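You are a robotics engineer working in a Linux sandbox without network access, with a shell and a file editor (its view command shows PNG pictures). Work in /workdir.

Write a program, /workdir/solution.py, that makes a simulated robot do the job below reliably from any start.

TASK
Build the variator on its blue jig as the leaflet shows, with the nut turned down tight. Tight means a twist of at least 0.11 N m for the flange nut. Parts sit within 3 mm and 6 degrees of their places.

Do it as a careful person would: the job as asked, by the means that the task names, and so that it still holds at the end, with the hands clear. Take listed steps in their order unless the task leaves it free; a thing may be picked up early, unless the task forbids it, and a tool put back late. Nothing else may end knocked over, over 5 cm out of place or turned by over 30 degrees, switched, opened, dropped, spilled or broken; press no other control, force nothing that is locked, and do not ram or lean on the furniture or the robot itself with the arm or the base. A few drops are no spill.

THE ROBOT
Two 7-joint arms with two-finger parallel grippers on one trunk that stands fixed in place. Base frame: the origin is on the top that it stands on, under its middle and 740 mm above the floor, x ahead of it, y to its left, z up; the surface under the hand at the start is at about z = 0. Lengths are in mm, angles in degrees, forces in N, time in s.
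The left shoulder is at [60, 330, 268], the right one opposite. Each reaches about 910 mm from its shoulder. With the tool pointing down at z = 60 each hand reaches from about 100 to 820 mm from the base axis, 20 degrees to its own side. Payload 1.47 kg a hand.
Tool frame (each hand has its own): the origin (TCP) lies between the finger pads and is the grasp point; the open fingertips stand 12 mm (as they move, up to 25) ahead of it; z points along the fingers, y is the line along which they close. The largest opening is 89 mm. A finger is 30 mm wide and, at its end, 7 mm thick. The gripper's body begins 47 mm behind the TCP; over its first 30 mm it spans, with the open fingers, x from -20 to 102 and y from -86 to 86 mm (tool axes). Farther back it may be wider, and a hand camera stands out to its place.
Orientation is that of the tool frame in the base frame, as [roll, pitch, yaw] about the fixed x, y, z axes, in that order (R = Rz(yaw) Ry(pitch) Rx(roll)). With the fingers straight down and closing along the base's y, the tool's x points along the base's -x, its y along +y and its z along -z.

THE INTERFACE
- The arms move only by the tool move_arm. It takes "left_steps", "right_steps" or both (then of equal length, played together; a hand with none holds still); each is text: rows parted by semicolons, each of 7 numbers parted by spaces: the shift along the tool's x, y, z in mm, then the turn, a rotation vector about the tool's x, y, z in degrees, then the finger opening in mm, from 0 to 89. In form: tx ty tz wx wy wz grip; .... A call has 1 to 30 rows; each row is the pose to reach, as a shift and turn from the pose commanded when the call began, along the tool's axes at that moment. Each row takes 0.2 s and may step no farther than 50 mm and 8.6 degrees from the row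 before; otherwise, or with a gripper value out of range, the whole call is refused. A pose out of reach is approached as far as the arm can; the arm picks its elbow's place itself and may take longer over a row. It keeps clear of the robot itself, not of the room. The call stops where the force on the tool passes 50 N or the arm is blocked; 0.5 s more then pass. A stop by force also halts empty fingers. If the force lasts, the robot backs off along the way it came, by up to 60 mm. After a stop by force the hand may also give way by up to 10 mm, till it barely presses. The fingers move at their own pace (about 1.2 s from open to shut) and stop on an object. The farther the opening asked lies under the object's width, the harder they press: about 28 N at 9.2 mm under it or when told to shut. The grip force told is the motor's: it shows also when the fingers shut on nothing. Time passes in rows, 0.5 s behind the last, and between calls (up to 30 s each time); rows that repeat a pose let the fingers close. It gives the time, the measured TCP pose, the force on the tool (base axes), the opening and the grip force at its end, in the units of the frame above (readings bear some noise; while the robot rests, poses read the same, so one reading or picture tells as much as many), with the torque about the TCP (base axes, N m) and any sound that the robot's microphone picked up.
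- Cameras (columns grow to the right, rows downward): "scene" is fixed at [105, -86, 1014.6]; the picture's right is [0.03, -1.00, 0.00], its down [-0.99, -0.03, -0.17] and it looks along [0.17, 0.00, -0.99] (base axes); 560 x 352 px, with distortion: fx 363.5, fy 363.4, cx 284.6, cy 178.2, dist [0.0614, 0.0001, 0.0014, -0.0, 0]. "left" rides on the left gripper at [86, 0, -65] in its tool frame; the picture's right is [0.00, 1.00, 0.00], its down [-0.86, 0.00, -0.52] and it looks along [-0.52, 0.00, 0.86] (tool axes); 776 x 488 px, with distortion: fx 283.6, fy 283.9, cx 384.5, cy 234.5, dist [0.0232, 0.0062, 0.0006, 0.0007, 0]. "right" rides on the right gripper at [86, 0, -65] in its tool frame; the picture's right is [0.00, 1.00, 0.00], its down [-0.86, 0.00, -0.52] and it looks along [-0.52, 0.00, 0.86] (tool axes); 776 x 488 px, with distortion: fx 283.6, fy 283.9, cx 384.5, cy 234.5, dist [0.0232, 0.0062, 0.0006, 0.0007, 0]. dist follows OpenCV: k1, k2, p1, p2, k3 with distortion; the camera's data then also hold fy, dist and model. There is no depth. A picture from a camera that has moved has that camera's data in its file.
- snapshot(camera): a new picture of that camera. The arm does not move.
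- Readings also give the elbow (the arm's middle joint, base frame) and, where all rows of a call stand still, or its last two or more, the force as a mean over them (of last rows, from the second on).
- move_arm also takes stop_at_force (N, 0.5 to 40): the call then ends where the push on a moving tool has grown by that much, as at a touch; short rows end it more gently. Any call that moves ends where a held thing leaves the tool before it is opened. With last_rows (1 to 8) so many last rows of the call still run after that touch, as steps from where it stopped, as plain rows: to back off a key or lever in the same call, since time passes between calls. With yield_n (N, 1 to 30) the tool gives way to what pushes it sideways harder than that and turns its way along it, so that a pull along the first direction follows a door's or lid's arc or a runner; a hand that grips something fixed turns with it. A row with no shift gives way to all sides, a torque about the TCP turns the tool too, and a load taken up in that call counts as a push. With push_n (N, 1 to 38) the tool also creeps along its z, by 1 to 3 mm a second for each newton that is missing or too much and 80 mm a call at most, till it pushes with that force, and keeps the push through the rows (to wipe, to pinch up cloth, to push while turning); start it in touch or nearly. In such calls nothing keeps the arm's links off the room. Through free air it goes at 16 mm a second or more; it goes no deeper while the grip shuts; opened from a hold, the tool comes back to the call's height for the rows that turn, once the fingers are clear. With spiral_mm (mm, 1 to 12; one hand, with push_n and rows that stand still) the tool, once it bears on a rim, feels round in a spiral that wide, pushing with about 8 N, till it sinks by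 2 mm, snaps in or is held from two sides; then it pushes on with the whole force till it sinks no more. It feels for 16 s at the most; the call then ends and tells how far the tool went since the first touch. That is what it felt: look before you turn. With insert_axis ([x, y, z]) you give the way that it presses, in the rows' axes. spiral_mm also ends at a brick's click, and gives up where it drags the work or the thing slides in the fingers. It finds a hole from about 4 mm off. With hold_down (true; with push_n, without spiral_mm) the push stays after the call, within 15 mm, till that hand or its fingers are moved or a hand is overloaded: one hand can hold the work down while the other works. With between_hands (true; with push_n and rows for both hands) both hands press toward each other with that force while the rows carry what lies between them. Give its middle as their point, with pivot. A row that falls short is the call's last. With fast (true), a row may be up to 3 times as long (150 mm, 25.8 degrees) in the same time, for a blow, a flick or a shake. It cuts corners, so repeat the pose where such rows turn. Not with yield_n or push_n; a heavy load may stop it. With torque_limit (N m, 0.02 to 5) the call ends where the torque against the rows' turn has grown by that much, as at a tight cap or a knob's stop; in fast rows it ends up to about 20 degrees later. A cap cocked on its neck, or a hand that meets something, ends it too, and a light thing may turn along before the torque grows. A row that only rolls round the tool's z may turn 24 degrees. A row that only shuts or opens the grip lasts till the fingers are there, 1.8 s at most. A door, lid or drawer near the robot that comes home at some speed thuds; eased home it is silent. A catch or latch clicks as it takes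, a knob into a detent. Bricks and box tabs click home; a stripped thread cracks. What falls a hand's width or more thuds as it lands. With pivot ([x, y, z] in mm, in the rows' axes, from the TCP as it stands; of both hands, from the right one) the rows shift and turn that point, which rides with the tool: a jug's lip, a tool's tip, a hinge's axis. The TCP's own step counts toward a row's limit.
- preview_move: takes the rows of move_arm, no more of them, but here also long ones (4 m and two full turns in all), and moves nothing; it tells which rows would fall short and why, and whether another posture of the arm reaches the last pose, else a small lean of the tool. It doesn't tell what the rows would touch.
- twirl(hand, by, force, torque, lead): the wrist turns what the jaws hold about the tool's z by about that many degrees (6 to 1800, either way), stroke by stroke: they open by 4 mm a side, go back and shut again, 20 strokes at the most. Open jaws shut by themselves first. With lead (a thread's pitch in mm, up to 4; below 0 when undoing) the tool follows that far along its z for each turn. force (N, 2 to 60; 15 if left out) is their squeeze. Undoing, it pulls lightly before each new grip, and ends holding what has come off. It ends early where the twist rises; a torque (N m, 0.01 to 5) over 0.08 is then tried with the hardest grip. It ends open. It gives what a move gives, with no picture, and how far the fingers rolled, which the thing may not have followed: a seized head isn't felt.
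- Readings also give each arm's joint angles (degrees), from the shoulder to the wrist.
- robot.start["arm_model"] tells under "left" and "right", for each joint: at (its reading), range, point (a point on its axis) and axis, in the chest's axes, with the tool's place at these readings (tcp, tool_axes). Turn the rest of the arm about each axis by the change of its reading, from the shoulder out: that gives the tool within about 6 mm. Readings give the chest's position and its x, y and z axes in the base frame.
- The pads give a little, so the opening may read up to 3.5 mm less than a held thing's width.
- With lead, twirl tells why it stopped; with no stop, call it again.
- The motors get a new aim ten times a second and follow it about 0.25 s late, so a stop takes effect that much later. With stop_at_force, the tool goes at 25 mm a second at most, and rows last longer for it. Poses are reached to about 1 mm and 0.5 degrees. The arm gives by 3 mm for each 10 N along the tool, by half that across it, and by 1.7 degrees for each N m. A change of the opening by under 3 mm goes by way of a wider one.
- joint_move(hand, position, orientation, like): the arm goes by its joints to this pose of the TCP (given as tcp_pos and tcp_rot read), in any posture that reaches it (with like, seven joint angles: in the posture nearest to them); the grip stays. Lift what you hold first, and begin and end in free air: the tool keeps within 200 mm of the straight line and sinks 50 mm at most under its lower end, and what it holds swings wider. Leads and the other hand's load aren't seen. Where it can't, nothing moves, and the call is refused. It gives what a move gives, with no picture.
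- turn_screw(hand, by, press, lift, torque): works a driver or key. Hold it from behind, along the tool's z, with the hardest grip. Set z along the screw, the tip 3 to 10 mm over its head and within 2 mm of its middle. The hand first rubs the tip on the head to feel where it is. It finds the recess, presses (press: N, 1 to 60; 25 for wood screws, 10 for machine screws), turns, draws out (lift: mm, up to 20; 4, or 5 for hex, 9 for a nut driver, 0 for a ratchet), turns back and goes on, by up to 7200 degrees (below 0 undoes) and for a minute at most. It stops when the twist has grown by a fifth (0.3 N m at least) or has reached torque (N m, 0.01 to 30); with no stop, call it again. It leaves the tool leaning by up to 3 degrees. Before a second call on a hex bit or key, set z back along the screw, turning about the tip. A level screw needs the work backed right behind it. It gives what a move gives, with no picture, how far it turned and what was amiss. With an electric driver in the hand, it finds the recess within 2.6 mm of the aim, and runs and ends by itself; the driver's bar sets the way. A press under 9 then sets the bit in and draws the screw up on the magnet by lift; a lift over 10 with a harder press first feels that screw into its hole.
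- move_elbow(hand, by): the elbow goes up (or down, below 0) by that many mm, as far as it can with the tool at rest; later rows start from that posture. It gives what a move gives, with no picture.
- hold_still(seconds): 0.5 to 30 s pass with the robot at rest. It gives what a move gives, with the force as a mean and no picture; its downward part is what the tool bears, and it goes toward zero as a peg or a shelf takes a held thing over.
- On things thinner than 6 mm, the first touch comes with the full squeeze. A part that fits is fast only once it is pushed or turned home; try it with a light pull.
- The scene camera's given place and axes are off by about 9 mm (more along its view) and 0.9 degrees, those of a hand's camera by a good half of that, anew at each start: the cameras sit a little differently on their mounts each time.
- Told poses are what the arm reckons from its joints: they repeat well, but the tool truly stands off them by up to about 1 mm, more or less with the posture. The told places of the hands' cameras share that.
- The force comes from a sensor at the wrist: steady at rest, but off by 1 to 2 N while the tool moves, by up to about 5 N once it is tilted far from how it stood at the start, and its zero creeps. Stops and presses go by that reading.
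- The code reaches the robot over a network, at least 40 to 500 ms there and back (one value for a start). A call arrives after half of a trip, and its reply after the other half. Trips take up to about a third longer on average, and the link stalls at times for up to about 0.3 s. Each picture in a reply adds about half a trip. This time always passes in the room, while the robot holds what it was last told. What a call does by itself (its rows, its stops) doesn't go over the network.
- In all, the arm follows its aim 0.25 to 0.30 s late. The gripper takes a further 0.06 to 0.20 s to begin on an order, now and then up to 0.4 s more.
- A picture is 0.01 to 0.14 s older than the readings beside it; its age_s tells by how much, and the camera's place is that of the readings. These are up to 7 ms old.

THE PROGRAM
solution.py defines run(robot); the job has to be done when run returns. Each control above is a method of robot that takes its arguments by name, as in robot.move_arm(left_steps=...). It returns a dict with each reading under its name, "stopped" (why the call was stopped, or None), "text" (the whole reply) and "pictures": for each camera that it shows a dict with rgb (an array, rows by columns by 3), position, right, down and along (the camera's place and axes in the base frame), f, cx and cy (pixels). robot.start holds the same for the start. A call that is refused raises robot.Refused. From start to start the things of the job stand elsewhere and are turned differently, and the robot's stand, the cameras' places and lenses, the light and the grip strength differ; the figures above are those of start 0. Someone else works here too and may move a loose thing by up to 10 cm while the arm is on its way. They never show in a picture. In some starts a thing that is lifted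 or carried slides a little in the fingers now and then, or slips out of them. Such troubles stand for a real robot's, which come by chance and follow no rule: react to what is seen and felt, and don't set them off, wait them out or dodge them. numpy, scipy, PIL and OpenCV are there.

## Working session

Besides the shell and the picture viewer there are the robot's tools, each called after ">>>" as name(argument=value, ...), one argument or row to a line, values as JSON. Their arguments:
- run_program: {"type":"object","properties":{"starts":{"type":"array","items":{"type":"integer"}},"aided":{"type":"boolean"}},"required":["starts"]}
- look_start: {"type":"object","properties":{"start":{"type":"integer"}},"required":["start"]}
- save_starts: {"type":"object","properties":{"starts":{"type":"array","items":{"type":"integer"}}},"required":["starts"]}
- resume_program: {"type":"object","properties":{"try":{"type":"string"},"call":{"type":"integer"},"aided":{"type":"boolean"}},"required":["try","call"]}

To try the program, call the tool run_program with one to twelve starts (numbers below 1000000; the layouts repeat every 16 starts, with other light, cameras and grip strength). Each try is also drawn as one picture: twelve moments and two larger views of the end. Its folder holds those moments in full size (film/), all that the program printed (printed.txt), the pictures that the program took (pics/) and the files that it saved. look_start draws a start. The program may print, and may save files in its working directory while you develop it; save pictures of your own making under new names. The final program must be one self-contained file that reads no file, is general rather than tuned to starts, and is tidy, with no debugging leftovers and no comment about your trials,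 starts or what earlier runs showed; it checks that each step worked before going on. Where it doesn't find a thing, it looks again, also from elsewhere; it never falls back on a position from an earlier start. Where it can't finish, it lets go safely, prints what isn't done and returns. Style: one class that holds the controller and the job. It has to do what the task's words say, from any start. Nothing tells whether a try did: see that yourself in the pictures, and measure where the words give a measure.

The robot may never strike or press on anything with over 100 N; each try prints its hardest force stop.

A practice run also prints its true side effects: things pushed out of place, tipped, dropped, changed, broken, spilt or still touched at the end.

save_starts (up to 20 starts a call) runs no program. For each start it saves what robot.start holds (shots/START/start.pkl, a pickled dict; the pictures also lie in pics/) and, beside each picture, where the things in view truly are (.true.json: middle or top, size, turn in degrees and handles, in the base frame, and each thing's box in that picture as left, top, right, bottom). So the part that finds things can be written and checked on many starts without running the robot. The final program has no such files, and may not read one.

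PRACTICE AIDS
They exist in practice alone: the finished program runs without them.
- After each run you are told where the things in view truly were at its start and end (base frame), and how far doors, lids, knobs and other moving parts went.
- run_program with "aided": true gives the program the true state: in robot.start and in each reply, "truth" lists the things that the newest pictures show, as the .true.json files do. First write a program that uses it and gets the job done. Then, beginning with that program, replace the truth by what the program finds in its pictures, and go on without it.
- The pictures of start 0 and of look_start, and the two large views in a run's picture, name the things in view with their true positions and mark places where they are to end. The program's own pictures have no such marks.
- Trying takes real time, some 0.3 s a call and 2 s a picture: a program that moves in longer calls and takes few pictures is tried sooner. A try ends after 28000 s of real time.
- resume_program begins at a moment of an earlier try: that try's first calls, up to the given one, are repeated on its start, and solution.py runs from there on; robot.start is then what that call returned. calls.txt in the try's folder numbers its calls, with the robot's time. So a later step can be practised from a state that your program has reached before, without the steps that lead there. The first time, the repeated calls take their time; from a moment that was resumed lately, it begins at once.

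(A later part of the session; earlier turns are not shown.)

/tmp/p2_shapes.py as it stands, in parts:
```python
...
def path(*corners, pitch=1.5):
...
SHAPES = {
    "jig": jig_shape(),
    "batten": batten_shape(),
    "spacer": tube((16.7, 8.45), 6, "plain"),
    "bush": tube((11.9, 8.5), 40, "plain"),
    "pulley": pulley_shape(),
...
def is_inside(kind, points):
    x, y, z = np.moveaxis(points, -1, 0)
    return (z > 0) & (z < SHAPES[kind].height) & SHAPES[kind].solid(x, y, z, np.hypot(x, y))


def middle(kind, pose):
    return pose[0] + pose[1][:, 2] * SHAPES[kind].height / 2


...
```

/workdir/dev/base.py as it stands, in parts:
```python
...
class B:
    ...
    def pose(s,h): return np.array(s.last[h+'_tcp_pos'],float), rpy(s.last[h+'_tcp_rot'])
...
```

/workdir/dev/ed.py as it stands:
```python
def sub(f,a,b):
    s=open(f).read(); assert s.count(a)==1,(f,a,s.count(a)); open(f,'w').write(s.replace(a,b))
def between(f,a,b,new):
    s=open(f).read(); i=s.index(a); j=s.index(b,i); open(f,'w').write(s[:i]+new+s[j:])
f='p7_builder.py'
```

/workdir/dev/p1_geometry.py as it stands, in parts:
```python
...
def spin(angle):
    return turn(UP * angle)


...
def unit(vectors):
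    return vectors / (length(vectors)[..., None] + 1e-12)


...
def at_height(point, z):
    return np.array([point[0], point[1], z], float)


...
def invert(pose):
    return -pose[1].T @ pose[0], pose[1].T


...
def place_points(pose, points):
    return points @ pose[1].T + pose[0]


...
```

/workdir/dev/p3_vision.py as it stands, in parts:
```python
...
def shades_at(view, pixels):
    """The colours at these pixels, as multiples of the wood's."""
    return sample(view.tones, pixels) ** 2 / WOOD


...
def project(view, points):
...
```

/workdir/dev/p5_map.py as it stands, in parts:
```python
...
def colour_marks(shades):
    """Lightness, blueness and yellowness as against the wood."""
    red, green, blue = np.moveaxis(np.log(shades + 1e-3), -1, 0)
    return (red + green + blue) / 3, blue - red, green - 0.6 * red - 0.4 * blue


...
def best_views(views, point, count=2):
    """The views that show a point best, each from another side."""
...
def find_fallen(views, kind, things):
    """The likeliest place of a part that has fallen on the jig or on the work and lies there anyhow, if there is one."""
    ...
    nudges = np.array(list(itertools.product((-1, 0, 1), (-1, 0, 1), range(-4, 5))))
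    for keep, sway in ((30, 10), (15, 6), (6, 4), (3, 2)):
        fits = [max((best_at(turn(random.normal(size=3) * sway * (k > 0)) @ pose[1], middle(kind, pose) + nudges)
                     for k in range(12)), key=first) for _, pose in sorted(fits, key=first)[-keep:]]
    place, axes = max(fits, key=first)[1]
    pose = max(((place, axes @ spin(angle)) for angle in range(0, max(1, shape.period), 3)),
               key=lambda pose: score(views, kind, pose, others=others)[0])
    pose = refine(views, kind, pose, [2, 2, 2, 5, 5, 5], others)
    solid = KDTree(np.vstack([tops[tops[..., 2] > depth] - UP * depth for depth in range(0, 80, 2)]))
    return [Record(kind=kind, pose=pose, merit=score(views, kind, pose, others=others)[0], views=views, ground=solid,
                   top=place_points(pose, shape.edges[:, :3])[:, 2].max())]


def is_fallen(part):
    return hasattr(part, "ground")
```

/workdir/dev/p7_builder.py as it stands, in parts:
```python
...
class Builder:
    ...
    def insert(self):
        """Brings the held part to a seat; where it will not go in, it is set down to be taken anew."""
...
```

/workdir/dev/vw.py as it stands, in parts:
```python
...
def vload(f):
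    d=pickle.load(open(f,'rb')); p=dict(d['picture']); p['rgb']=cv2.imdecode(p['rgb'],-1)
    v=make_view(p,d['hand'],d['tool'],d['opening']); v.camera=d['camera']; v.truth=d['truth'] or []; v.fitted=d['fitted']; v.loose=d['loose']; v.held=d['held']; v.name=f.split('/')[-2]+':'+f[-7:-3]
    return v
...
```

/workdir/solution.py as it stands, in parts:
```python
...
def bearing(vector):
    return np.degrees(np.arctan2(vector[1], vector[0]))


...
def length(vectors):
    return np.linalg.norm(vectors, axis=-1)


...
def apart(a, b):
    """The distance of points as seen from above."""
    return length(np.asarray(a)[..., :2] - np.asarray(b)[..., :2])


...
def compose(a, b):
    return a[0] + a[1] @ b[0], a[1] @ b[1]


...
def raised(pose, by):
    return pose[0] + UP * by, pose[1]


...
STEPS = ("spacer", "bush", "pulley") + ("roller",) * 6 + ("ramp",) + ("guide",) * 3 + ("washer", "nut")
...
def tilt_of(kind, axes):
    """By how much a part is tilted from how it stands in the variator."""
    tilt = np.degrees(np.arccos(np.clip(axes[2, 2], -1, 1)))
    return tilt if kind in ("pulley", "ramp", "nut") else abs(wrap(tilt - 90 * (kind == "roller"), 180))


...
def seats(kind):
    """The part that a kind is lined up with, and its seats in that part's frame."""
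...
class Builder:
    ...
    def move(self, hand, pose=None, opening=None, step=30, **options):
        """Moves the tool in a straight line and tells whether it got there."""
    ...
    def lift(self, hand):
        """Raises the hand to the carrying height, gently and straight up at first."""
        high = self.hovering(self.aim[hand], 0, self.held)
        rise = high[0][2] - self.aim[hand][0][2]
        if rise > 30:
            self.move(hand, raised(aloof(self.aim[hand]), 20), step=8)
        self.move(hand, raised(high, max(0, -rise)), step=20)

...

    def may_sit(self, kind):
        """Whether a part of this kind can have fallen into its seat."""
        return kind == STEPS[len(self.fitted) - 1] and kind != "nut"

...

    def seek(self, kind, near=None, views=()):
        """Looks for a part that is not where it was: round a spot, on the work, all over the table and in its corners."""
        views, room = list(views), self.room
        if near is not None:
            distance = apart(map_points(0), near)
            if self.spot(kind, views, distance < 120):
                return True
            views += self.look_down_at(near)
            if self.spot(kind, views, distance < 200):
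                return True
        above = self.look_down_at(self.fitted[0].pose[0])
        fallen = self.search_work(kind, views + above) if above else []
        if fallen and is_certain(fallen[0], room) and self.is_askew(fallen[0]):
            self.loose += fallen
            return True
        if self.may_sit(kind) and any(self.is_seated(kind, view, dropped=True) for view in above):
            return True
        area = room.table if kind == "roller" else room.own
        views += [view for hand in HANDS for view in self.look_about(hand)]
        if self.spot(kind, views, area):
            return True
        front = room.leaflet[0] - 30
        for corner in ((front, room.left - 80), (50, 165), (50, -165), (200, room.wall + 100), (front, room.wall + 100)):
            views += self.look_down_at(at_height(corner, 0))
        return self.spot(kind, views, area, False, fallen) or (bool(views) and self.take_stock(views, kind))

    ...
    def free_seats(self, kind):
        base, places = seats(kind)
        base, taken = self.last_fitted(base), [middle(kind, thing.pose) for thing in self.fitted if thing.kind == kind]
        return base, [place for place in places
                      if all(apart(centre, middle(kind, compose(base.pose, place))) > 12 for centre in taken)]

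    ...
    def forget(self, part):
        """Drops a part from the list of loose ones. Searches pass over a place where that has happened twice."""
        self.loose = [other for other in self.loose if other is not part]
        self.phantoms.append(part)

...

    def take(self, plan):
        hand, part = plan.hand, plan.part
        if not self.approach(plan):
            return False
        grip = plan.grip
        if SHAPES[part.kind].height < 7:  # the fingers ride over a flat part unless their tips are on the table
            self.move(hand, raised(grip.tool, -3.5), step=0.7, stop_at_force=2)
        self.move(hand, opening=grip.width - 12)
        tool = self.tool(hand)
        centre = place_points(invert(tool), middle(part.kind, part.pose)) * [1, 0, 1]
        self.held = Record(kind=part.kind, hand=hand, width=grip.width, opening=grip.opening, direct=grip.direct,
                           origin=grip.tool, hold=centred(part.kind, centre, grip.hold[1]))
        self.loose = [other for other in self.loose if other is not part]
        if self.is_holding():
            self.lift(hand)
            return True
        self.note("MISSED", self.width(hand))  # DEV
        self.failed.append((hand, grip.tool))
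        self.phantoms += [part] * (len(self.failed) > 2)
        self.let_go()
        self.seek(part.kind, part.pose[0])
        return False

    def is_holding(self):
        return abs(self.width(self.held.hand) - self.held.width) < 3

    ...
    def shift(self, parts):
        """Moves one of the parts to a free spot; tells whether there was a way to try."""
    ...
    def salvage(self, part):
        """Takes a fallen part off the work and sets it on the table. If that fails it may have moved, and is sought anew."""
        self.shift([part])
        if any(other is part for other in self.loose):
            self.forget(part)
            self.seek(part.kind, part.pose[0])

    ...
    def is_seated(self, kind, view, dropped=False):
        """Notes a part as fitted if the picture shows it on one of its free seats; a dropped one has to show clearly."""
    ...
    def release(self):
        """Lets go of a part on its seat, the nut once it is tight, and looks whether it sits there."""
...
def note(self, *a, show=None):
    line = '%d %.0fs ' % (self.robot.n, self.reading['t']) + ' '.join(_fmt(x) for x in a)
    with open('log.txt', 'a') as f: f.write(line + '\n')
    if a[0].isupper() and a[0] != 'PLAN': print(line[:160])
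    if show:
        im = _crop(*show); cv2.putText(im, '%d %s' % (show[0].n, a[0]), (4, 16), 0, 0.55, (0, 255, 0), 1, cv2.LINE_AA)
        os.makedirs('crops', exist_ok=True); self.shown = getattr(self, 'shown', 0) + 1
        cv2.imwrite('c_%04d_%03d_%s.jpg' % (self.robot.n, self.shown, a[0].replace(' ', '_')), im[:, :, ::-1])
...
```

View /workdir/dev/a.png

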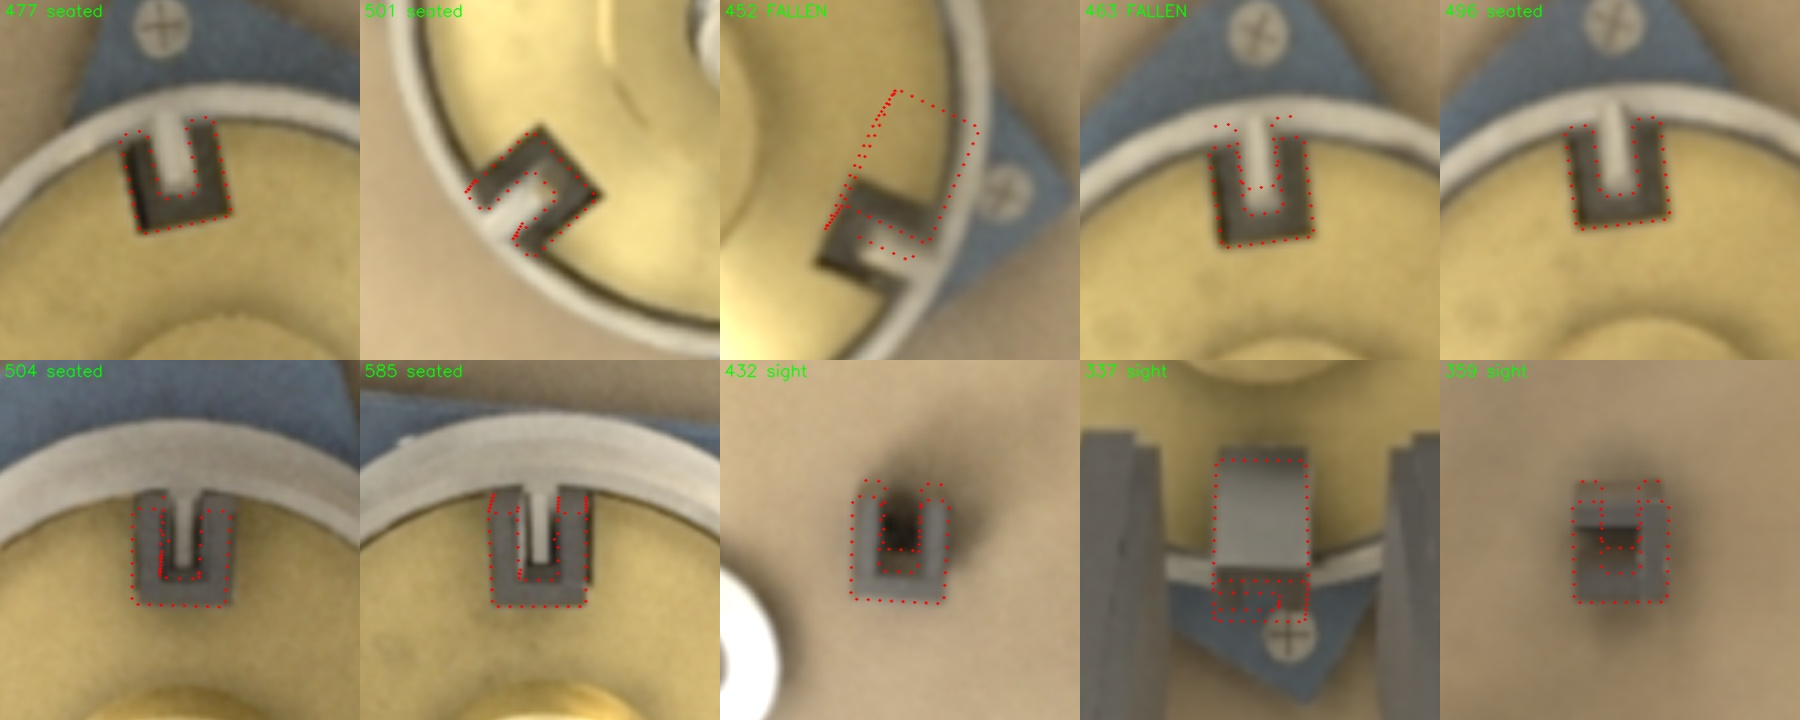

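```bash
cd /workdir/dev; cat vw.py; cat p3_vision.py | sed -n 60,205p; grep -v " jm \|no way" ../runs/042_start119/log.txt | grep -A30 "DROP nut" | cut -c1-170
```

```text
from lib import *
import sys,time
np.set_printoptions(suppress=True,precision=2,linewidth=190)
NAMES={'spacer ring':'spacer','pulley bush':'bush','pulley half':'pulley','ramp plate':'ramp','roller weight':'roller','slide guide':'guide','thick washer':'washer','flange nut':'nut','grooved batten':'batten','variator leaflet':'leaflet'}
def vload(f):
    d=pickle.load(open(f,'rb')); p=dict(d['picture']); p['rgb']=cv2.imdecode(p['rgb'],-1)
    v=make_view(p,d['hand'],d['tool'],d['opening']); v.camera=d['camera']; v.truth=d['truth'] or []; v.fitted=d['fitted']; v.loose=d['loose']; v.held=d['held']; v.name=f.split('/')[-2]+':'+f[-7:-3]
    return v
def vfiles(pat,test=lambda d:True):
    for f in sorted(glob.glob('/workdir/runs/%s/v_*.pk'%pat)):
        if test(pickle.load(open(f,'rb'))): yield f
def tru(v,kind): return [t for t in v.truth if NAMES.get(t['name'])==kind]
    gain = 1 + r2 * (k1 + r2 * (k2 + r2 * k3))
    return np.stack([x * gain + 2 * p1 * x * y + p2 * (r2 + 2 * x * x),
                     y * gain + 2 * p2 * x * y + p1 * (r2 + 2 * y * y)], -1) * view.focal + view.centre


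def in_sight(view, points, margin=3):
    """Which points lie in the picture and not behind the hand's own fingers."""
    pixels = project(view, points)
    seen = ((pixels > margin) & (pixels < view.size - [margin + 1, 50])).all(-1)
    if view.tool is not None:
        eye = place_points(invert(view.tool), view.camera[0])
        ray = place_points(invert(view.tool), points) - eye
        tip = tip_depth(view.opening)
        for out, behind in ((0, -1), (3, -1), (7.5, -1), (13, 7), (20, 24), (30, 30), (42, 36)):
            share = (view.opening / 2 + out - eye[1] * np.sign(ray[..., 1])) / (abs(ray[..., 1]) + 1e-6)
            x, z = eye[0] + share * ray[..., 0], eye[2] + share * ray[..., 2]
            seen &= ~((share < 1) & (abs(x) < 18) & (z < tip - behind))
    return seen


def visible_edges(view, kind, pose, others=()):
    """The edge points of a part that the camera sees, in the part's frame, and their normals in the picture."""
    shape = SHAPES[kind]
    eye = place_points(invert(pose), view.camera[0])
    edges = [shape.edges]
    for radius, foot, top in shape.sides:
        if apart(eye, UP) > radius * 1.5:
            for side in (-1, 1):
                x, y = spin(bearing(eye) + side * np.degrees(np.arccos(radius / apart(eye, UP))))[:2, 0] * radius
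                edges.append(path((x, y, foot), (x, y, top)))
    points, tangents = np.hsplit(np.vstack(edges), 2)
    rays = points[:, None] + unit(eye - points)[:, None] * np.geomspace(0.8, 90, 36)[:, None]
    seen = ~is_inside(kind, rays).any(1)
    for other, place in others:
        seen &= ~is_inside(other, place_points(compose(invert(place), pose), rays)).any(1)
    world = place_points(pose, points)
    along = project(view, world + tangents @ pose[1].T) - project(view, world)
    seen &= in_sight(view, world) & (length(along) > 0.3 * view.focal[0] / length(eye))
    return points[seen], unit(along[seen])[:, ::-1] * [-1, 1]


def support(view, kind, pose, shifts=np.zeros((1, 3)), others=(), coarse=False):
    """How well the picture's edges follow the part's (up to 1) for each shift, and on how many points."""
    points, normals = visible_edges(view, kind, pose, others)
    if len(points) < 8:
        return np.zeros(len(shifts)), 0
    some = slice(0, None, 1 + len(shifts) * len(points) // 500000)
    found = sample(view.fields[coarse], project(view, place_points(pose, points[some]) + shifts[:, None]))
    doubled = np.c_[normals[:, 0] ** 2 - normals[:, 1] ** 2, 2 * normals.prod(1)][some]
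    return (found * doubled).sum(2).mean(1), len(points)


def score(views, kind, pose, shifts=np.zeros((1, 3)), others=(), coarse=False):
    results = [support(view, kind, pose, shifts, others, coarse) for view in views]
    return sum(value * count for value, count in results) / max(20, sum(count for _, count in results))


def match_edges(view, kind, pose, reach, others=()):
    """For each visible edge point the nearest strong edge across it: points, pixels, normals, weights."""
    points, normals = visible_edges(view, kind, pose, others)
    if not len(points):
        return points, normals, normals, np.zeros(0)
    pixels = project(view, place_points(pose, points))
    steps = np.arange(-reach - 0.5, reach + 0.6, 0.25)
    across = pixels[:, None] + steps[:, None] * normals[:, None]
    profile = sum(sample(view.tones, across + k * normals[:, None, ::-1] * [-1, 1]) for k in (-1, 0, 1)) / 3
    slope, steps = length(profile[:, 4:] - profile[:, :-4]), steps[2:-2]
    slope = ndimage.gaussian_filter1d(slope, 1.5, axis=1, mode="nearest")
    peaks = (slope[:, 1:-1] >= slope[:, :-2]) & (slope[:, 1:-1] > slope[:, 2:])
    merit = peaks * np.sqrt(slope[:, 1:-1]) * np.exp(-(steps[1:-1] / reach) ** 2)
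    best, rows = merit.argmax(1) + 1, np.arange(len(points))
    before, peak, after = (slope[rows, best + k] for k in (-1, 0, 1))
    offset = steps[best] + 0.125 * (before - after) / np.minimum(before - 2 * peak + after, -1e-6)
    weights = peaks.any(1) * peak ** 2 / (peak ** 2 + 0.5 ** 2)
    return points, pixels + np.clip(offset, -reach, reach)[:, None] * normals, normals, weights


def misfit(view, match, pose):
    """The robustly weighted distances of a part's edge points from their matches."""
    points, pixels, normals, weights = match
    error = ((project(view, place_points(pose, points)) - pixels) * normals).sum(1) / 0.4
    return np.sign(error) * np.sqrt(weights * np.log1p(error ** 2))


def refine(views, kind, pose, freedom, others=(), reaches=(3, 2, 1.5), frame=np.eye(3)):
    """Fits a part's pose to the edges; freedom is the likely shift and turn along each axis of the frame."""
    free = np.flatnonzero(freedom)
    centre, axes = middle(kind, pose), pose[1]

    def moved(values):
        change = np.zeros(6)
        change[free] = values * np.array(freedom)[free]
        return centred(kind, centre + frame @ change[:3], turn(frame @ change[3:]) @ axes)

    def residuals(values):
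        return np.concatenate([misfit(v, m, moved(values)) for v, m in zip(views, matches)] + [values])

    values = np.zeros(len(free))
    for reach in reaches:
        matches = [match_edges(view, kind, moved(values), reach, others) for view in views]
        values = least_squares(residuals, values, method="lm", xtol=1e-3, ftol=1e-4).x
    return moved(values)


def search(views, kind, poses, span, others=()):
    """The best fit near any of the poses, shifted on the level by up to span: (score, pose)."""
    step = 1.5 * min(length(view.camera[0] - poses[0][0]) for view in views) / views[0].focal[0]
    offsets = np.linspace(-span, span, 1 + 2 * int(np.ceil(span / step)))
    shifts = np.array([(x, y, 0) for x in offsets for y in offsets])
    rough = []
    for pose in poses:
        scores = score(views, kind, pose, shifts, others, coarse=True)
        rough.append((scores.max(), (pose[0] + shifts[scores.argmax()], pose[1])))
    fits = []
    for _, pose in sorted(rough, key=first, reverse=True)[:3]:
        round_about = SHAPES[kind].period == 0 and abs(pose[1][2, 2]) > 0.9
        pose = refine(views, kind, pose, [2, 2, 0, 0, 0, 0 if round_about else 8], others, (2.5, 1.5))
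        fits.append((score(views, kind, pose, others=others)[0], pose))
    return max(fits, key=first)


def fit_mount(views, jig):
    """How the camera truly sits on its hand, and the jig's pose, from pictures of the jig."""
    sights = []
    for view in views:
        view.camera = view.told
        if in_sight(view, jig[0]) and length(view.camera[0] - jig[0]) < 400:
            _, pose = search([view], "jig", [raised(jig, z) for z in range(-18, 19, 6)], 20)
            pose = refine([view], "jig", pose, [3, 3, 6, 1, 1, 2], reaches=(4, 3, 2, 1.5))
            if score([view], "jig", pose)[0] > 0.45:
                sights.append((view, compose(invert(view.told), pose)))
    if len(sights) < 3:
        return None

    def residuals(values):
        errors = [values[:6] / [5, 5, 5, 0.6, 0.6, 0.6]]
        for view, relative in sights:
            place, axes = compose(remounted(view, values[:6]), relative)
            error = np.r_[place - at_height(values[6:8], 0), turn_vector(axes @ spin(-values[8]))]
            errors.append(error * 400 / length(relative[0]))
        return np.concatenate(errors)

    values = least_squares(residuals, np.r_[np.zeros(6), jig[0][:2], bearing(jig[1][:, 0])], loss="soft_l1").x
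    return values[:6], (at_height(values[6:8], 0), spin(values[8]))


691 1142s DROP nut from r=1 ['r=1 z=83 tilt 0']
691 1142s lost nut [249.50 5.00 123.60] 6.90
692 1143s mv left [249.93 5.01 123.91] [-0.43 -0.01 -0.31] [-1.30 -0.80 -0.50] 26.70 
693 1144s mv left [249.93 5.01 123.91] [-0.43 -0.01 -0.31] [-1.30 -0.90 -0.50] 26.70 
693 1144s seek nut 0
694 1146s mv left [249.93 5.01 123.91] [-0.43 -0.01 -0.31] [-1.20 -0.80 -0.40] 70.00 
698 1150s seek nut 2
702 1167s FALLEN nut [249.89 4.73 83.26] [-0.02 -0.01 1.00] 0.66 [1.00]
702 1167s PLAN nut table_goals left 3.86 [249.45 4.47 105.74] 132.74 -0.26
703 1197s mv left [229.47 -7.52 154.96] [-0.27 0.32 0.04] [-1.30 -1.00 -0.20] 27.10 
706 1201s sight nut [250.01 4.79 82.88] 0.59
707 1204s mv left [249.79 4.05 130.73] [0.31 0.45 -0.33] [-1.20 -1.00 -0.30] 27.10 
708 1206s mv left [249.79 4.05 143.13] [0.11 -0.25 0.07] [-1.40 -0.90 -0.20] 27.10 
709 1206s sight nut [250.02 4.85 82.53] 0.66
710 1207s mv left [250.01 3.61 143.09] [-0.11 -0.21 -0.09] [-1.20 -1.00 -0.20] 27.10 
711 1209s mv left [250.01 3.61 104.99] [-0.31 -0.11 0.01] [-1.40 -0.90 -0.10] 27.10 
712 1211s mv left [250.01 3.61 104.99] [-0.01 -0.01 0.21] [0.00 -0.40 0.30] 19.10 
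713 1212s mv left [250.01 3.61 124.62] [-0.11 0.29 -0.52] [-1.30 -1.00 -0.30] 6.30 stopped in row 1 (left hand): the held thing left the tool; the commanded pose is now t
713 1212s lost nut [249.90 3.90 124.10] 6.30
714 1214s mv left [250.01 3.61 124.62] [-0.11 0.29 -0.62] [-1.40 -1.00 -0.30] 26.40 
715 1215s mv left [250.01 3.61 124.62] [-0.11 0.19 -0.62] [-1.30 -1.00 -0.30] 26.40 
715 1215s seek nut 0
716 1216s mv left [250.01 3.61 124.62] [-0.11 0.29 -0.62] [-1.30 -0.90 -0.20] 69.60 
720 1221s seek nut 2
724 1238s FALLEN nut [249.59 4.68 83.65] [-0.01 -0.02 1.00] 0.68 [1.00]
724 1238s PLAN nut table_goals left 4.62 [249.39 4.14 106.14] 73.90 1.45
725 1268s mv left [229.47 -7.52 154.96] [-0.17 0.12 0.14] [-1.20 -0.80 0.00] 27.10 
727 1270s sight nut [249.66 4.52 83.58] 0.66
728 1274s mv left [249.51 4.51 130.95] [-0.51 -0.21 -0.15] [-1.10 -0.70 0.00] 27.10 
729 1275s mv left [249.51 4.51 143.62] [0.09 -0.31 -0.12] [-1.30 -0.80 -0.20] 27.10 
730 1275s sight nut [249.71 4.55 83.32] 0.65
```

```bash
cd /workdir/dev; cat lib.py | head -20; cat > t58.py <<'E'
from vw import *
import re
def feats(v,kind,pose,things):
    pts=0.8*place_points(pose,SHAPES[kind].edges[:,:3])+0.2*middle(kind,pose)
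    rays=pts[:,None]+unit(v.camera[0]-pts)[:,None]*np.geomspace(0.8,90,36)[:,None]
    hid=np.any([is_inside(t.kind,place_points(invert(t.pose),rays)).any(1) for t in things],0)
    l,b,y=colour_marks(shades_at(v,project(v,pts[~hid])[None])[0])
    return 'n%d brass %.2f %.2f dark %.2f lmed %.2f bmed %.2f obl %.0f'%((~hid).sum(),(b<-0.1).mean(),(y>0.08).mean(),((l<-.42)&(b<.5)).mean(),np.median(l),np.median(b),np.degrees(np.arccos(unit(v.camera[0]-pose[0])[2])))
for run,n in [('042_start116',479),('042_start116',578),('042_start117',547),('042_start121',331),('042_start118',479),('042_start121',503),('042_start120',455),('042_start120',465),('042_start120',499)]:
    fs=[f for f in sorted(glob.glob('/workdir/runs/%s/v_*.pk'%run)) if n-9<=int(f[-7:-3])<=n]
    V=[vload(f) for f in fs]; things=V[-1].fitted
    V=best_views(V,at_height(things[0].pose[0],40),4)
    p=find_fallen(V,'guide',things)[0]
    pts=0.8*place_points(p.pose,SHAPES['guide'].edges[:,:3])+0.2*middle('guide',p.pose)
    pen=np.any([is_inside(t.kind,place_points(invert(t.pose),pts)) for t in things],0).mean()
    print(run,n,middle('guide',p.pose),p.pose[1][:,2],'merit %.2f pen %.2f'%(p.merit,pen))
    for v in V: print('    ',feats(v,'guide',p.pose,things))
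E
python t58.py; python - <<'E'
import sys; sys.path.insert(0,'/workdir/dev')
from vw import *
for n in (432,443):
    v=vload('/workdir/runs/042_start120/v_%04d.pk'%n); pose=(np.array([196.85,-30.3,0]),spin(77))
    inner=0.7*place_points(pose,SHAPES['guide'].edges[:,:3])+0.3*middle('guide',pose); sh=shades_at(v,project(v,inner)[None])[0]
    print(colour_marks(np.median(sh,0)), np.percentile(colour_marks(sh)[0],[10,25,50,75]))
E
```

```text
import glob,pickle,json,os
_d=os.path.dirname(os.path.abspath(__file__))
for _f in sorted(glob.glob(_d+'/p[0-9]_*.py')): exec(compile(open(_f).read(),_f,'exec'))
from geo import gam,save,grid,load
def dview(d,hand=None,opening=89):
    tool=None
    if hand and 'tcp' in d: tool=(np.array(d['tcp'][hand][0],float),Rotation.from_euler('xyz',d['tcp'][hand][1],degrees=True).as_matrix())
    return make_view(d,hand,tool,opening)
def overlay(view,items,c,half,n=400,g=0.7,others=()):
    u0,v0=project(view,np.array(c,float)); s=n/2/(half*view.focal[0]/((np.array(c)-view.camera[0])@view.camera[1][:,2]))
    M=np.array([[s,0,n/2-s*u0],[0,s,n/2-s*v0]])
    im=gam(cv2.warpAffine((view.tones*np.float32(0.001))**2,M,(n,n),flags=cv2.INTER_CUBIC),g).copy()
    for kind,pose in items:
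        pts,_=visible_edges(view,kind,pose,others)
        for u,v in project(view,place_points(pose,pts)):
            cv2.circle(im,(int((s*(u-u0)+n/2)*16),int((s*(v-v0)+n/2)*16)),16,(255,0,0),-1,cv2.LINE_AA,4)
    return im
def rundir(s): return glob.glob(f'/workdir/runs/00[78]_start{s}')[0]
def views_of(s,names):
    out=[]
042_start116 479 [322.42 -11.14  55.1 ] [-0.34 -0.3  -0.89] merit 0.53 pen 0.11
     n152 brass 0.11 0.07 dark 0.93 lmed -0.75 bmed 0.29 obl 6
     n136 brass 0.10 0.07 dark 0.95 lmed -0.99 bmed 0.17 obl 31
042_start116 578 [270.66 -44.32  55.64] [ 0.96  0.01 -0.28] merit 0.45 pen 0.14
     n147 brass 0.20 0.33 dark 0.81 lmed -0.84 bmed 0.22 obl 17
     n148 brass 0.34 0.41 dark 0.78 lmed -0.71 bmed 0.01 obl 27
042_start117 547 [ 285.2  -141.72   72.97] [ 0.11  0.   -0.99] merit 0.54 pen 0.00
     n170 brass 0.12 0.05 dark 0.99 lmed -0.80 bmed 0.22 obl 9
     n165 brass 0.15 0.07 dark 0.82 lmed -0.94 bmed 0.17 obl 31
042_start121 331 [320.33 -78.5   53.4 ] [-0.39  0.72 -0.58] merit 0.51 pen 0.08
     n163 brass 0.00 0.00 dark 0.41 lmed -0.32 bmed 0.41 obl 9
     n157 brass 0.04 0.03 dark 0.81 lmed -0.75 bmed 0.34 obl 28
042_start118 479 [ 247.92 -150.08   27.48] [ 1.   -0.03  0.04] merit 0.37 pen 0.08
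     n146 brass 0.00 0.00 dark 0.55 lmed -0.78 bmed 0.38 obl 9
     n151 brass 0.00 0.00 dark 0.53 lmed -0.77 bmed 0.48 obl 21
042_start121 503 [ 290.33 -104.04    1.35] [-0.72 -0.14 -0.68] merit 0.40 pen 0.31
     n55 brass 0.00 0.00 dark 0.80 lmed -0.56 bmed 0.01 obl 18
     n88 brass 0.00 0.00 dark 0.88 lmed -0.73 bmed 0.03 obl 8
042_start120 455 [323.4  -76.64  40.91] [ 0.84  0.33 -0.43] merit 0.50 pen 0.32
     n50 brass 0.08 0.10 dark 1.00 lmed -1.01 bmed 0.10 obl 14
     n49 brass 0.20 0.08 dark 1.00 lmed -1.11 bmed 0.05 obl 12
     n40 brass 0.00 0.00 dark 0.93 lmed -0.82 bmed 0.21 obl 17
     n30 brass 0.53 0.27 dark 0.93 lmed -1.38 bmed -0.14 obl 34
042_start120 465 [321.49 -13.56  43.54] [ 0.12  0.24 -0.96] merit 0.63 pen 0.50
     n83 brass 0.00 0.00 dark 0.71 lmed -0.97 bmed 0.19 obl 5
     n55 brass 0.27 0.22 dark 0.89 lmed -0.87 bmed 0.14 obl 29
042_start120 499 [321.91 -13.97  43.32] [ 0.19  0.16 -0.97] merit 0.64 pen 0.55
     n78 brass 0.10 0.08 dark 0.74 lmed -0.94 bmed 0.17 obl 6
     n52 brass 0.29 0.23 dark 0.88 lmed -0.80 bmed 0.10 obl 29
(np.float32(-0.35013548), np.float32(0.36768317), np.float32(-0.02621514)) [-1.62 -1.19 -0.34 -0.25]
(np.float32(-0.3817605), np.float32(0.32077014), np.float32(-0.031730272)) [-1.58 -1.13 -0.39 -0.27]
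```

```bash
cd /workdir/dev; grep -n "def has_tone" -A12 p5_map.py; grep -n "def salvage" -A8 p7_builder.py
```

```text
185:def has_tone(view, kind, pose, merit):
186-    """Whether a dark or blue part shows its colour inside its outline; edges alone also match the jig or the batten."""
187-    tone = SHAPES[kind].tone
188-    share = 0.7 if tone == "dark" else 0.85
189-    inner = share * place_points(pose, SHAPES[kind].edges[:, :3]) + (1 - share) * middle(kind, pose)
190-    shades = shades_at(view, project(view, inner)[None])[0]
191-    light, blue, _ = colour_marks(np.median(shades, 0))
192-    toned = {"dark": light < (-0.42 if -0.15 < blue < 0.5 else -1.1),
193-             "blue": np.percentile(colour_marks(shades)[1], 75) > 0.97 - max(0, merit - 0.55)}
194-    return tone == "plain" or (toned[tone] and in_sight(view, middle(kind, pose)))
195-
196-
197-def credit(room, kind, pose):
628:    def salvage(self, part):
629-        """Takes a fallen part off the work and sets it on the table. If that fails it may have moved, and is sought anew."""
630-        self.shift([part])
631-        if any(other is part for other in self.loose):
632-            self.forget(part)
633-            self.seek(part.kind, part.pose[0])
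634-
635-    # ------------------------------------------------------------ fitting
636-
```

```bash
cd /workdir/dev; python - <<'E'
from ed import *
sub('p5_map.py','''    toned = {"dark": light < (-0.42 if -0.15 < blue < 0.5 else -1.1),
             "blue": np.percentile(colour_marks(shades)[1], 75) > 0.97 - max(0, merit - 0.55)}
''','''    gloss = max(0, merit - 0.55)  # where the edges are clear, the tone may be paler
    toned = {"dark": light < (1.5 * gloss - 0.42 if -0.15 < blue < 0.5 else -1.1),
             "blue": np.percentile(colour_marks(shades)[1], 75) > 0.97 - gloss}
''')
sub('p5_map.py','''    solid = KDTree(np.vstack([tops''','''    inner = 0.8 * place_points(pose, shape.edges[:, :3]) + 0.2 * middle(kind, pose)
    sunk = np.any([is_inside(thing.kind, place_points(invert(thing.pose), inner)) for thing in things], 0).mean()
    if kind == "guide" and sunk > 0.22:  # an empty notch looks like a guide that is sunk in the ramp plate
        return []
    solid = KDTree(np.vstack([tops''')
between(f,'    def may_sit(self, kind):','    def seek(self, kind','''    def is_due(self, kind):
        return kind == STEPS[len(self.fitted) - 1]

    def is_askew(self, part):
        """Whether a part that lies on the work is off all of its free seats."""
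        if not self.is_due(part.kind):
            return True
        base, places = self.free_seats(part.kind)
        off = min(length(middle(part.kind, part.pose) - middle(part.kind, compose(base.pose, place))) for place in places)
        return off > 3 or tilt_of(part.kind, part.pose[1]) > (20 if part.kind == "roller" else 10)

    def is_on_thread(self, part):
        """Whether a part is the nut and has fallen squarely on the shaft's tip."""
        return (part.kind == "nut" and self.is_due("nut") and tilt_of("nut", part.pose[1]) < 8
                and apart(middle("nut", part.pose), self.fitted[0].pose[0]) < 2.5)

''')
sub(f,'''        if self.may_sit(kind) and any(self.is_seated(kind, view, dropped=True) for view in above):
            return True
''','''        likely = kind not in ("guide", "nut") or (fallen and not self.is_askew(fallen[0]))  # their height has to show
        if likely and self.is_due(kind) and any(self.is_seated(kind, view, dropped=True) for view in above):
            return True
''')
sub(f,'''        if self.is_holding():
            self.lift(hand)
            return True
        self.note("MISSED"''','''        if self.is_holding() and self.is_on_thread(part):
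            self.release()
            return False
        if self.is_holding() and (not is_fallen(part) or self.move(hand, raised(self.aim[hand], 10), stop_at_force=15)):
            self.lift(hand)
            return True
        self.note("MISSED"''')
sub(f,'''    def take(self, plan):
''','''    def take(self, plan):
        """Grips a part and tells whether it is lifted. A nut that is on the thread already is turned down there."""
''')
between(f,'    def salvage(self, part):','    # ------------------------------------------------------------ fitting','''    def salvage(self, part):
        """Takes a fallen part off the work and sets it on the table. If that fails it may have moved, and is sought anew."""
        if self.is_on_thread(part):
            pose = at_height(self.fitted[0].pose[0], part.pose[0][2]), spin(bearing(part.pose[1][:, 0]))
            self.loose = [Record(kind="nut", pose=pose)]
            return
        self.shift([part])
        if any(other is part for other in self.loose):
            self.forget(part)
            self.seek(part.kind, part.pose[0])

''')
E
grep -n may_sit p*.py; cat > t59.py <<'E'
from vw import *
for run,n in [('042_start116',745),('042_start119',641),('042_start119',702),('042_start117',0)]:
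    fs=[f for f in sorted(glob.glob('/workdir/runs/%s/v_*.pk'%run)) if n-9<=int(f[-7:-3])<=n]
    if not fs: continue
    V=[vload(f) for f in fs]; things=V[-1].fitted
    V=best_views(V,at_height(things[0].pose[0],40),4)
    for g in [t for t in things if t.kind=='guide'][:2]:
        P=find_fallen(V,'guide',[t for t in things if t is not g])
        print(run,n,len(V),[(middle('guide',p.pose)-middle('guide',g.pose),round(tilt_of('guide',p.pose[1])),round(p.merit,2)) for p in P])
E
timeout 200 python t59.py; cp /tmp/solution_v1.py /workdir/solution.py
```

```text
042_start116 745 2 []
042_start116 745 2 [(array([ 1.79, -0.9 ,  0.12]), 7, np.float64(0.52))]
042_start119 641 2 [(array([-1.34,  2.62,  0.05]), 6, np.float64(0.55))]
042_start119 641 2 []
042_start119 702 2 []
042_start119 702 2 [(array([-0.21, -0.41,  1.67]), 12, np.float64(0.48))]
```

>>> run_program(
  starts=[108,109],
)

```text
start 108: the program ran to its end; ended at 846 s after 518 calls; force stops 0; side effects: none; picture: runs/043_start108/film.png
truly, at the start (base frame, mm): spacer ring middle [233.0, -179.0, 3.0], turned 93.0 degrees; pulley bush middle [368.0, 88.0, 20.0], turned -16.0 degrees; pulley half middle [294.0, 261.0, 17.0], turned -174.0 degrees; ramp plate middle [450.0, -145.0, 11.0], turned 7.0 degrees; roller weight middle [250.0, 60.0, 9.0], turned 138.0 degrees; roller weight middle [209.0, -36.0, 9.0], turned -160.0 degrees; roller weight middle [229.0, -99.0, 9.0], turned 73.0 degrees; roller weight middle [385.0, -56.0, 9.0], turned -180.0 degrees; roller weight middle [313.0, -25.0, 17.0], turned -40.0 degrees; roller weight middle [476.0, 1.0, 9.0], turned 58.0 degrees; slide guide middle [180.0, -340.0, 9.0], turned 115.0 degrees; slide guide middle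 [421.0, -432.0, 9.0], turned -36.0 degrees; slide guide middle [166.0, -14.0, 9.0], turned -173.0 degrees; thick washer middle [312.0, -226.0, 2.0], turned -13.0 degrees; flange nut middle [488.0, -271.0, 7.0], turned 115.0 degrees; grooved batten middle [340.0, -280.0, 7.0], turned -90.0 degrees
truly, at the end (base frame, mm): pulley bush middle [300.0, -45.0, 42.0], turned 7.0 degrees; pulley half middle [299.0, -45.0, 39.0], turned 153.0 degrees; ramp plate middle [450.0, -145.0, 11.0], turned 7.0 degrees; roller weight middle [321.0, -31.0, 37.0], turned 32.0 degrees; roller weight middle [322.0, -57.0, 37.0], turned 153.0 degrees; roller weight middle [300.0, -71.0, 37.0], turned 93.0 degrees; roller weight middle [298.0, -19.0, 37.0], turned -87.0 degrees; roller weight middle [276.0, -32.0, 37.0], turned -28.0 degrees; roller weight middle [277.0, -58.0, 37.0], turned -147.0 degrees; slide guide middle [180.0, -340.0, 9.0], turned 115.0 degrees; slide guide middle [421.0, -432.0, 9.0], turned -36.0 degrees; slide guide middle [166.0, -14.0, 9.0], turned -173.0 degrees; thick washer middle [312.0, -226.0, 2.0], turned -13.0 degrees; flange nut middle [488.0, -271.0, 7.0], turned 115.0 degrees; short spark plug middle [420.0, 395.0, 45.0], turned -90.0 degrees; sleeve nut middle [310.0, 428.0, 18.0], turned -56.0 degrees
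Stopped: no roller is found. Not done: roller, ramp, guide, guide, guide, washer, nut.

start 109: the program ran to its end; ended at 955 s after 508 calls; force stops 0; side effects: none; picture: runs/043_start109/film.png
truly, at the start (base frame, mm): spacer ring middle [244.0, -135.0, 3.0], turned 137.0 degrees; pulley bush middle [125.0, 159.0, 20.0], turned -110.0 degrees; pulley half middle [383.0, -67.0, 17.0], turned -173.0 degrees; ramp plate middle [394.0, 191.0, 11.0], turned 164.0 degrees; roller weight middle [355.0, -162.0, 9.0], turned -108.0 degrees; roller weight middle [119.0, 34.0, 9.0], turned 33.0 degrees; roller weight middle [351.0, -238.0, 20.0], turned -74.0 degrees; roller weight middle [410.0, -167.0, 9.0], turned -138.0 degrees; roller weight middle [104.0, -99.0, 9.0], turned -145.0 degrees; roller weight middle [173.0, -120.0, 9.0], turned -23.0 degrees; slide guide middle [70.0, -168.0, 9.0], turned 174.0 degrees; slide guide middle [194.0, -82.0, 9.0], turned 103.0 degrees; slide guide middle [199.0, 123.0, 9.0], turned 40.0 degrees; thick washer middle [270.0, 134.0, 2.0], turned 153.0 degrees; flange nut middle [486.0, -315.0, 7.0], turned -156.0 degrees; grooved batten middle [289.0, -234.0, 7.0], turned -94.0 degrees
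truly, at the end (base frame, mm): pulley bush middle [250.0, 5.0, 42.0], turned -40.0 degrees; pulley half middle [249.0, 5.0, 38.0], turned 148.0 degrees; ramp plate middle [249.0, 5.0, 54.0], turned 148.0 degrees; slide guide middle [267.0, -27.0, 49.0], turned -62.0 degrees; slide guide middle [212.0, 7.0, 49.0], turned 178.0 degrees; slide guide middle [269.0, 37.0, 49.0], turned 58.0 degrees; thick washer middle [250.0, 6.0, 67.0], turned 121.0 degrees; flange nut middle [250.0, 5.0, 75.0], turned -106.0 degrees; short spark plug middle [370.0, 445.0, 45.0], turned -90.0 degrees; plug cap middle [270.0, 405.0, 18.0], turned -90.0 degrees; sleeve nut middle [260.0, 478.0, 18.0], turned -56.0 degrees; plug holder middle [370.0, 486.0, 17.0], turned -90.0 degrees; sleeve nut middle [220.0, 478.0, 18.0], turned -73.0 degrees; inlet stub middle [200.0, 405.0, 15.0], turned -90.0 degrees; nut board middle [240.0, 500.0, 7.0], turned -90.0 degrees; sleeve nut middle [180.0, 478.0, 18.0], turned -90.0 degrees
The variator is built and its nut is tight.
```

```bash
cd /workdir/runs/043_start108; ls; ls pics | grep png | tr '\n' ' ' | cut -c1-1800; echo; grep -n "left the tool" calls.txt | cut -c1-200; sed -n '300,312p' calls.txt | cut -c1-200
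```

```text
calls.txt
film
film.png
pics
printed.txt
solution.py
000_left.png 000_right.png 000_scene.png 006_right.png 009_right.png 013_right.png 018_right.png 024_right.png 026_right.png 029_right.png 034_left.png 036_left.png 039_left.png 045_left.png 047_left.png 050_left.png 052_left.png 056_left.png 060_left.png 081_left.png 085_left.png 088_left.png 093_right.png 095_right.png 097_right.png 102_right.png 108_left.png 111_left.png 113_left.png 118_left.png 121_left.png 123_left.png 126_left.png 129_left.png 131_left.png 136_right.png 138_right.png 143_left.png 147_right.png 151_right.png 155_right.png 159_right.png 168_right.png 176_right.png 179_right.png 183_right.png 193_right.png 201_right.png 206_left.png 209_left.png 222_left.png 229_left.png 234_left.png 237_left.png 245_left.png 253_left.png 255_left.png 257_left.png 259_left.png 262_left.png 265_right.png 267_right.png 269_right.png 274_right.png 279_left.png 281_left.png 283_left.png 288_left.png 291_left.png 293_left.png 295_left.png 299_left.png 301_left.png 305_right.png 307_right.png 311_left.png 316_right.png 319_right.png 324_right.png 327_right.png 337_right.png 345_right.png 348_right.png 351_right.png 359_right.png 367_right.png 370_right.png 373_right.png 383_right.png 406_right.png 414_right.png 419_left.png 422_left.png 428_left.png 432_left.png 440_left.png 460_left.png 467_left.png 472_left.png 475_left.png 484_left.png 505_left.png 512_left.png 517_right.png 519_right.png 521_right.png 525_right.png 530_left.png 532_left.png 534_left.png 538_left.png 542_left.png 544_left.png 546_left.png 549_left.png 551_left.png 555_right.png 557_right.png 561_left.png 565_right.png 569_right.png 

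300 516.3 s move_arm
301 516.4 s snapshot
302 519.0 s move_arm
303 520.3 s joint_move
304 520.4 s snapshot
305 523.6 s move_arm
306 526.2 s move_arm
307 526.4 s snapshot
308 527.5 s move_arm
309 529.5 s move_arm
310 531.0 s move_arm
311 532.2 s move_arm
312 533.6 s move_arm
```

```bash
cd /workdir/dev; python - <<'E'
import cv2,glob,numpy as np,re
R='/workdir/runs/043_start108/pics/'
ns=[201,206,209,222,229,234,237,245,253,255,257,259,262,324,327,337,345,359,367,383,406,414,440,460,467,484,505,512]
ims=[]
for n in ns:
    im=cv2.imread(glob.glob(R+'%03d_*.png'%n)[0])[60:420,188:588].copy(); im=(np.clip(im/np.percentile(im,99.5),0,1)**0.8*255).astype(np.uint8)
    im=cv2.resize(im,(280,252)); cv2.putText(im,str(n),(4,16),0,0.55,(0,255,0),1,cv2.LINE_AA); ims.append(im)
ims+=[ims[0]*0]*(-len(ims)%7)
cv2.imwrite('a.png',np.vstack([np.hstack(ims[i:i+7]) for i in range(0,len(ims),7)]))
E
```

```text
(no output)
```

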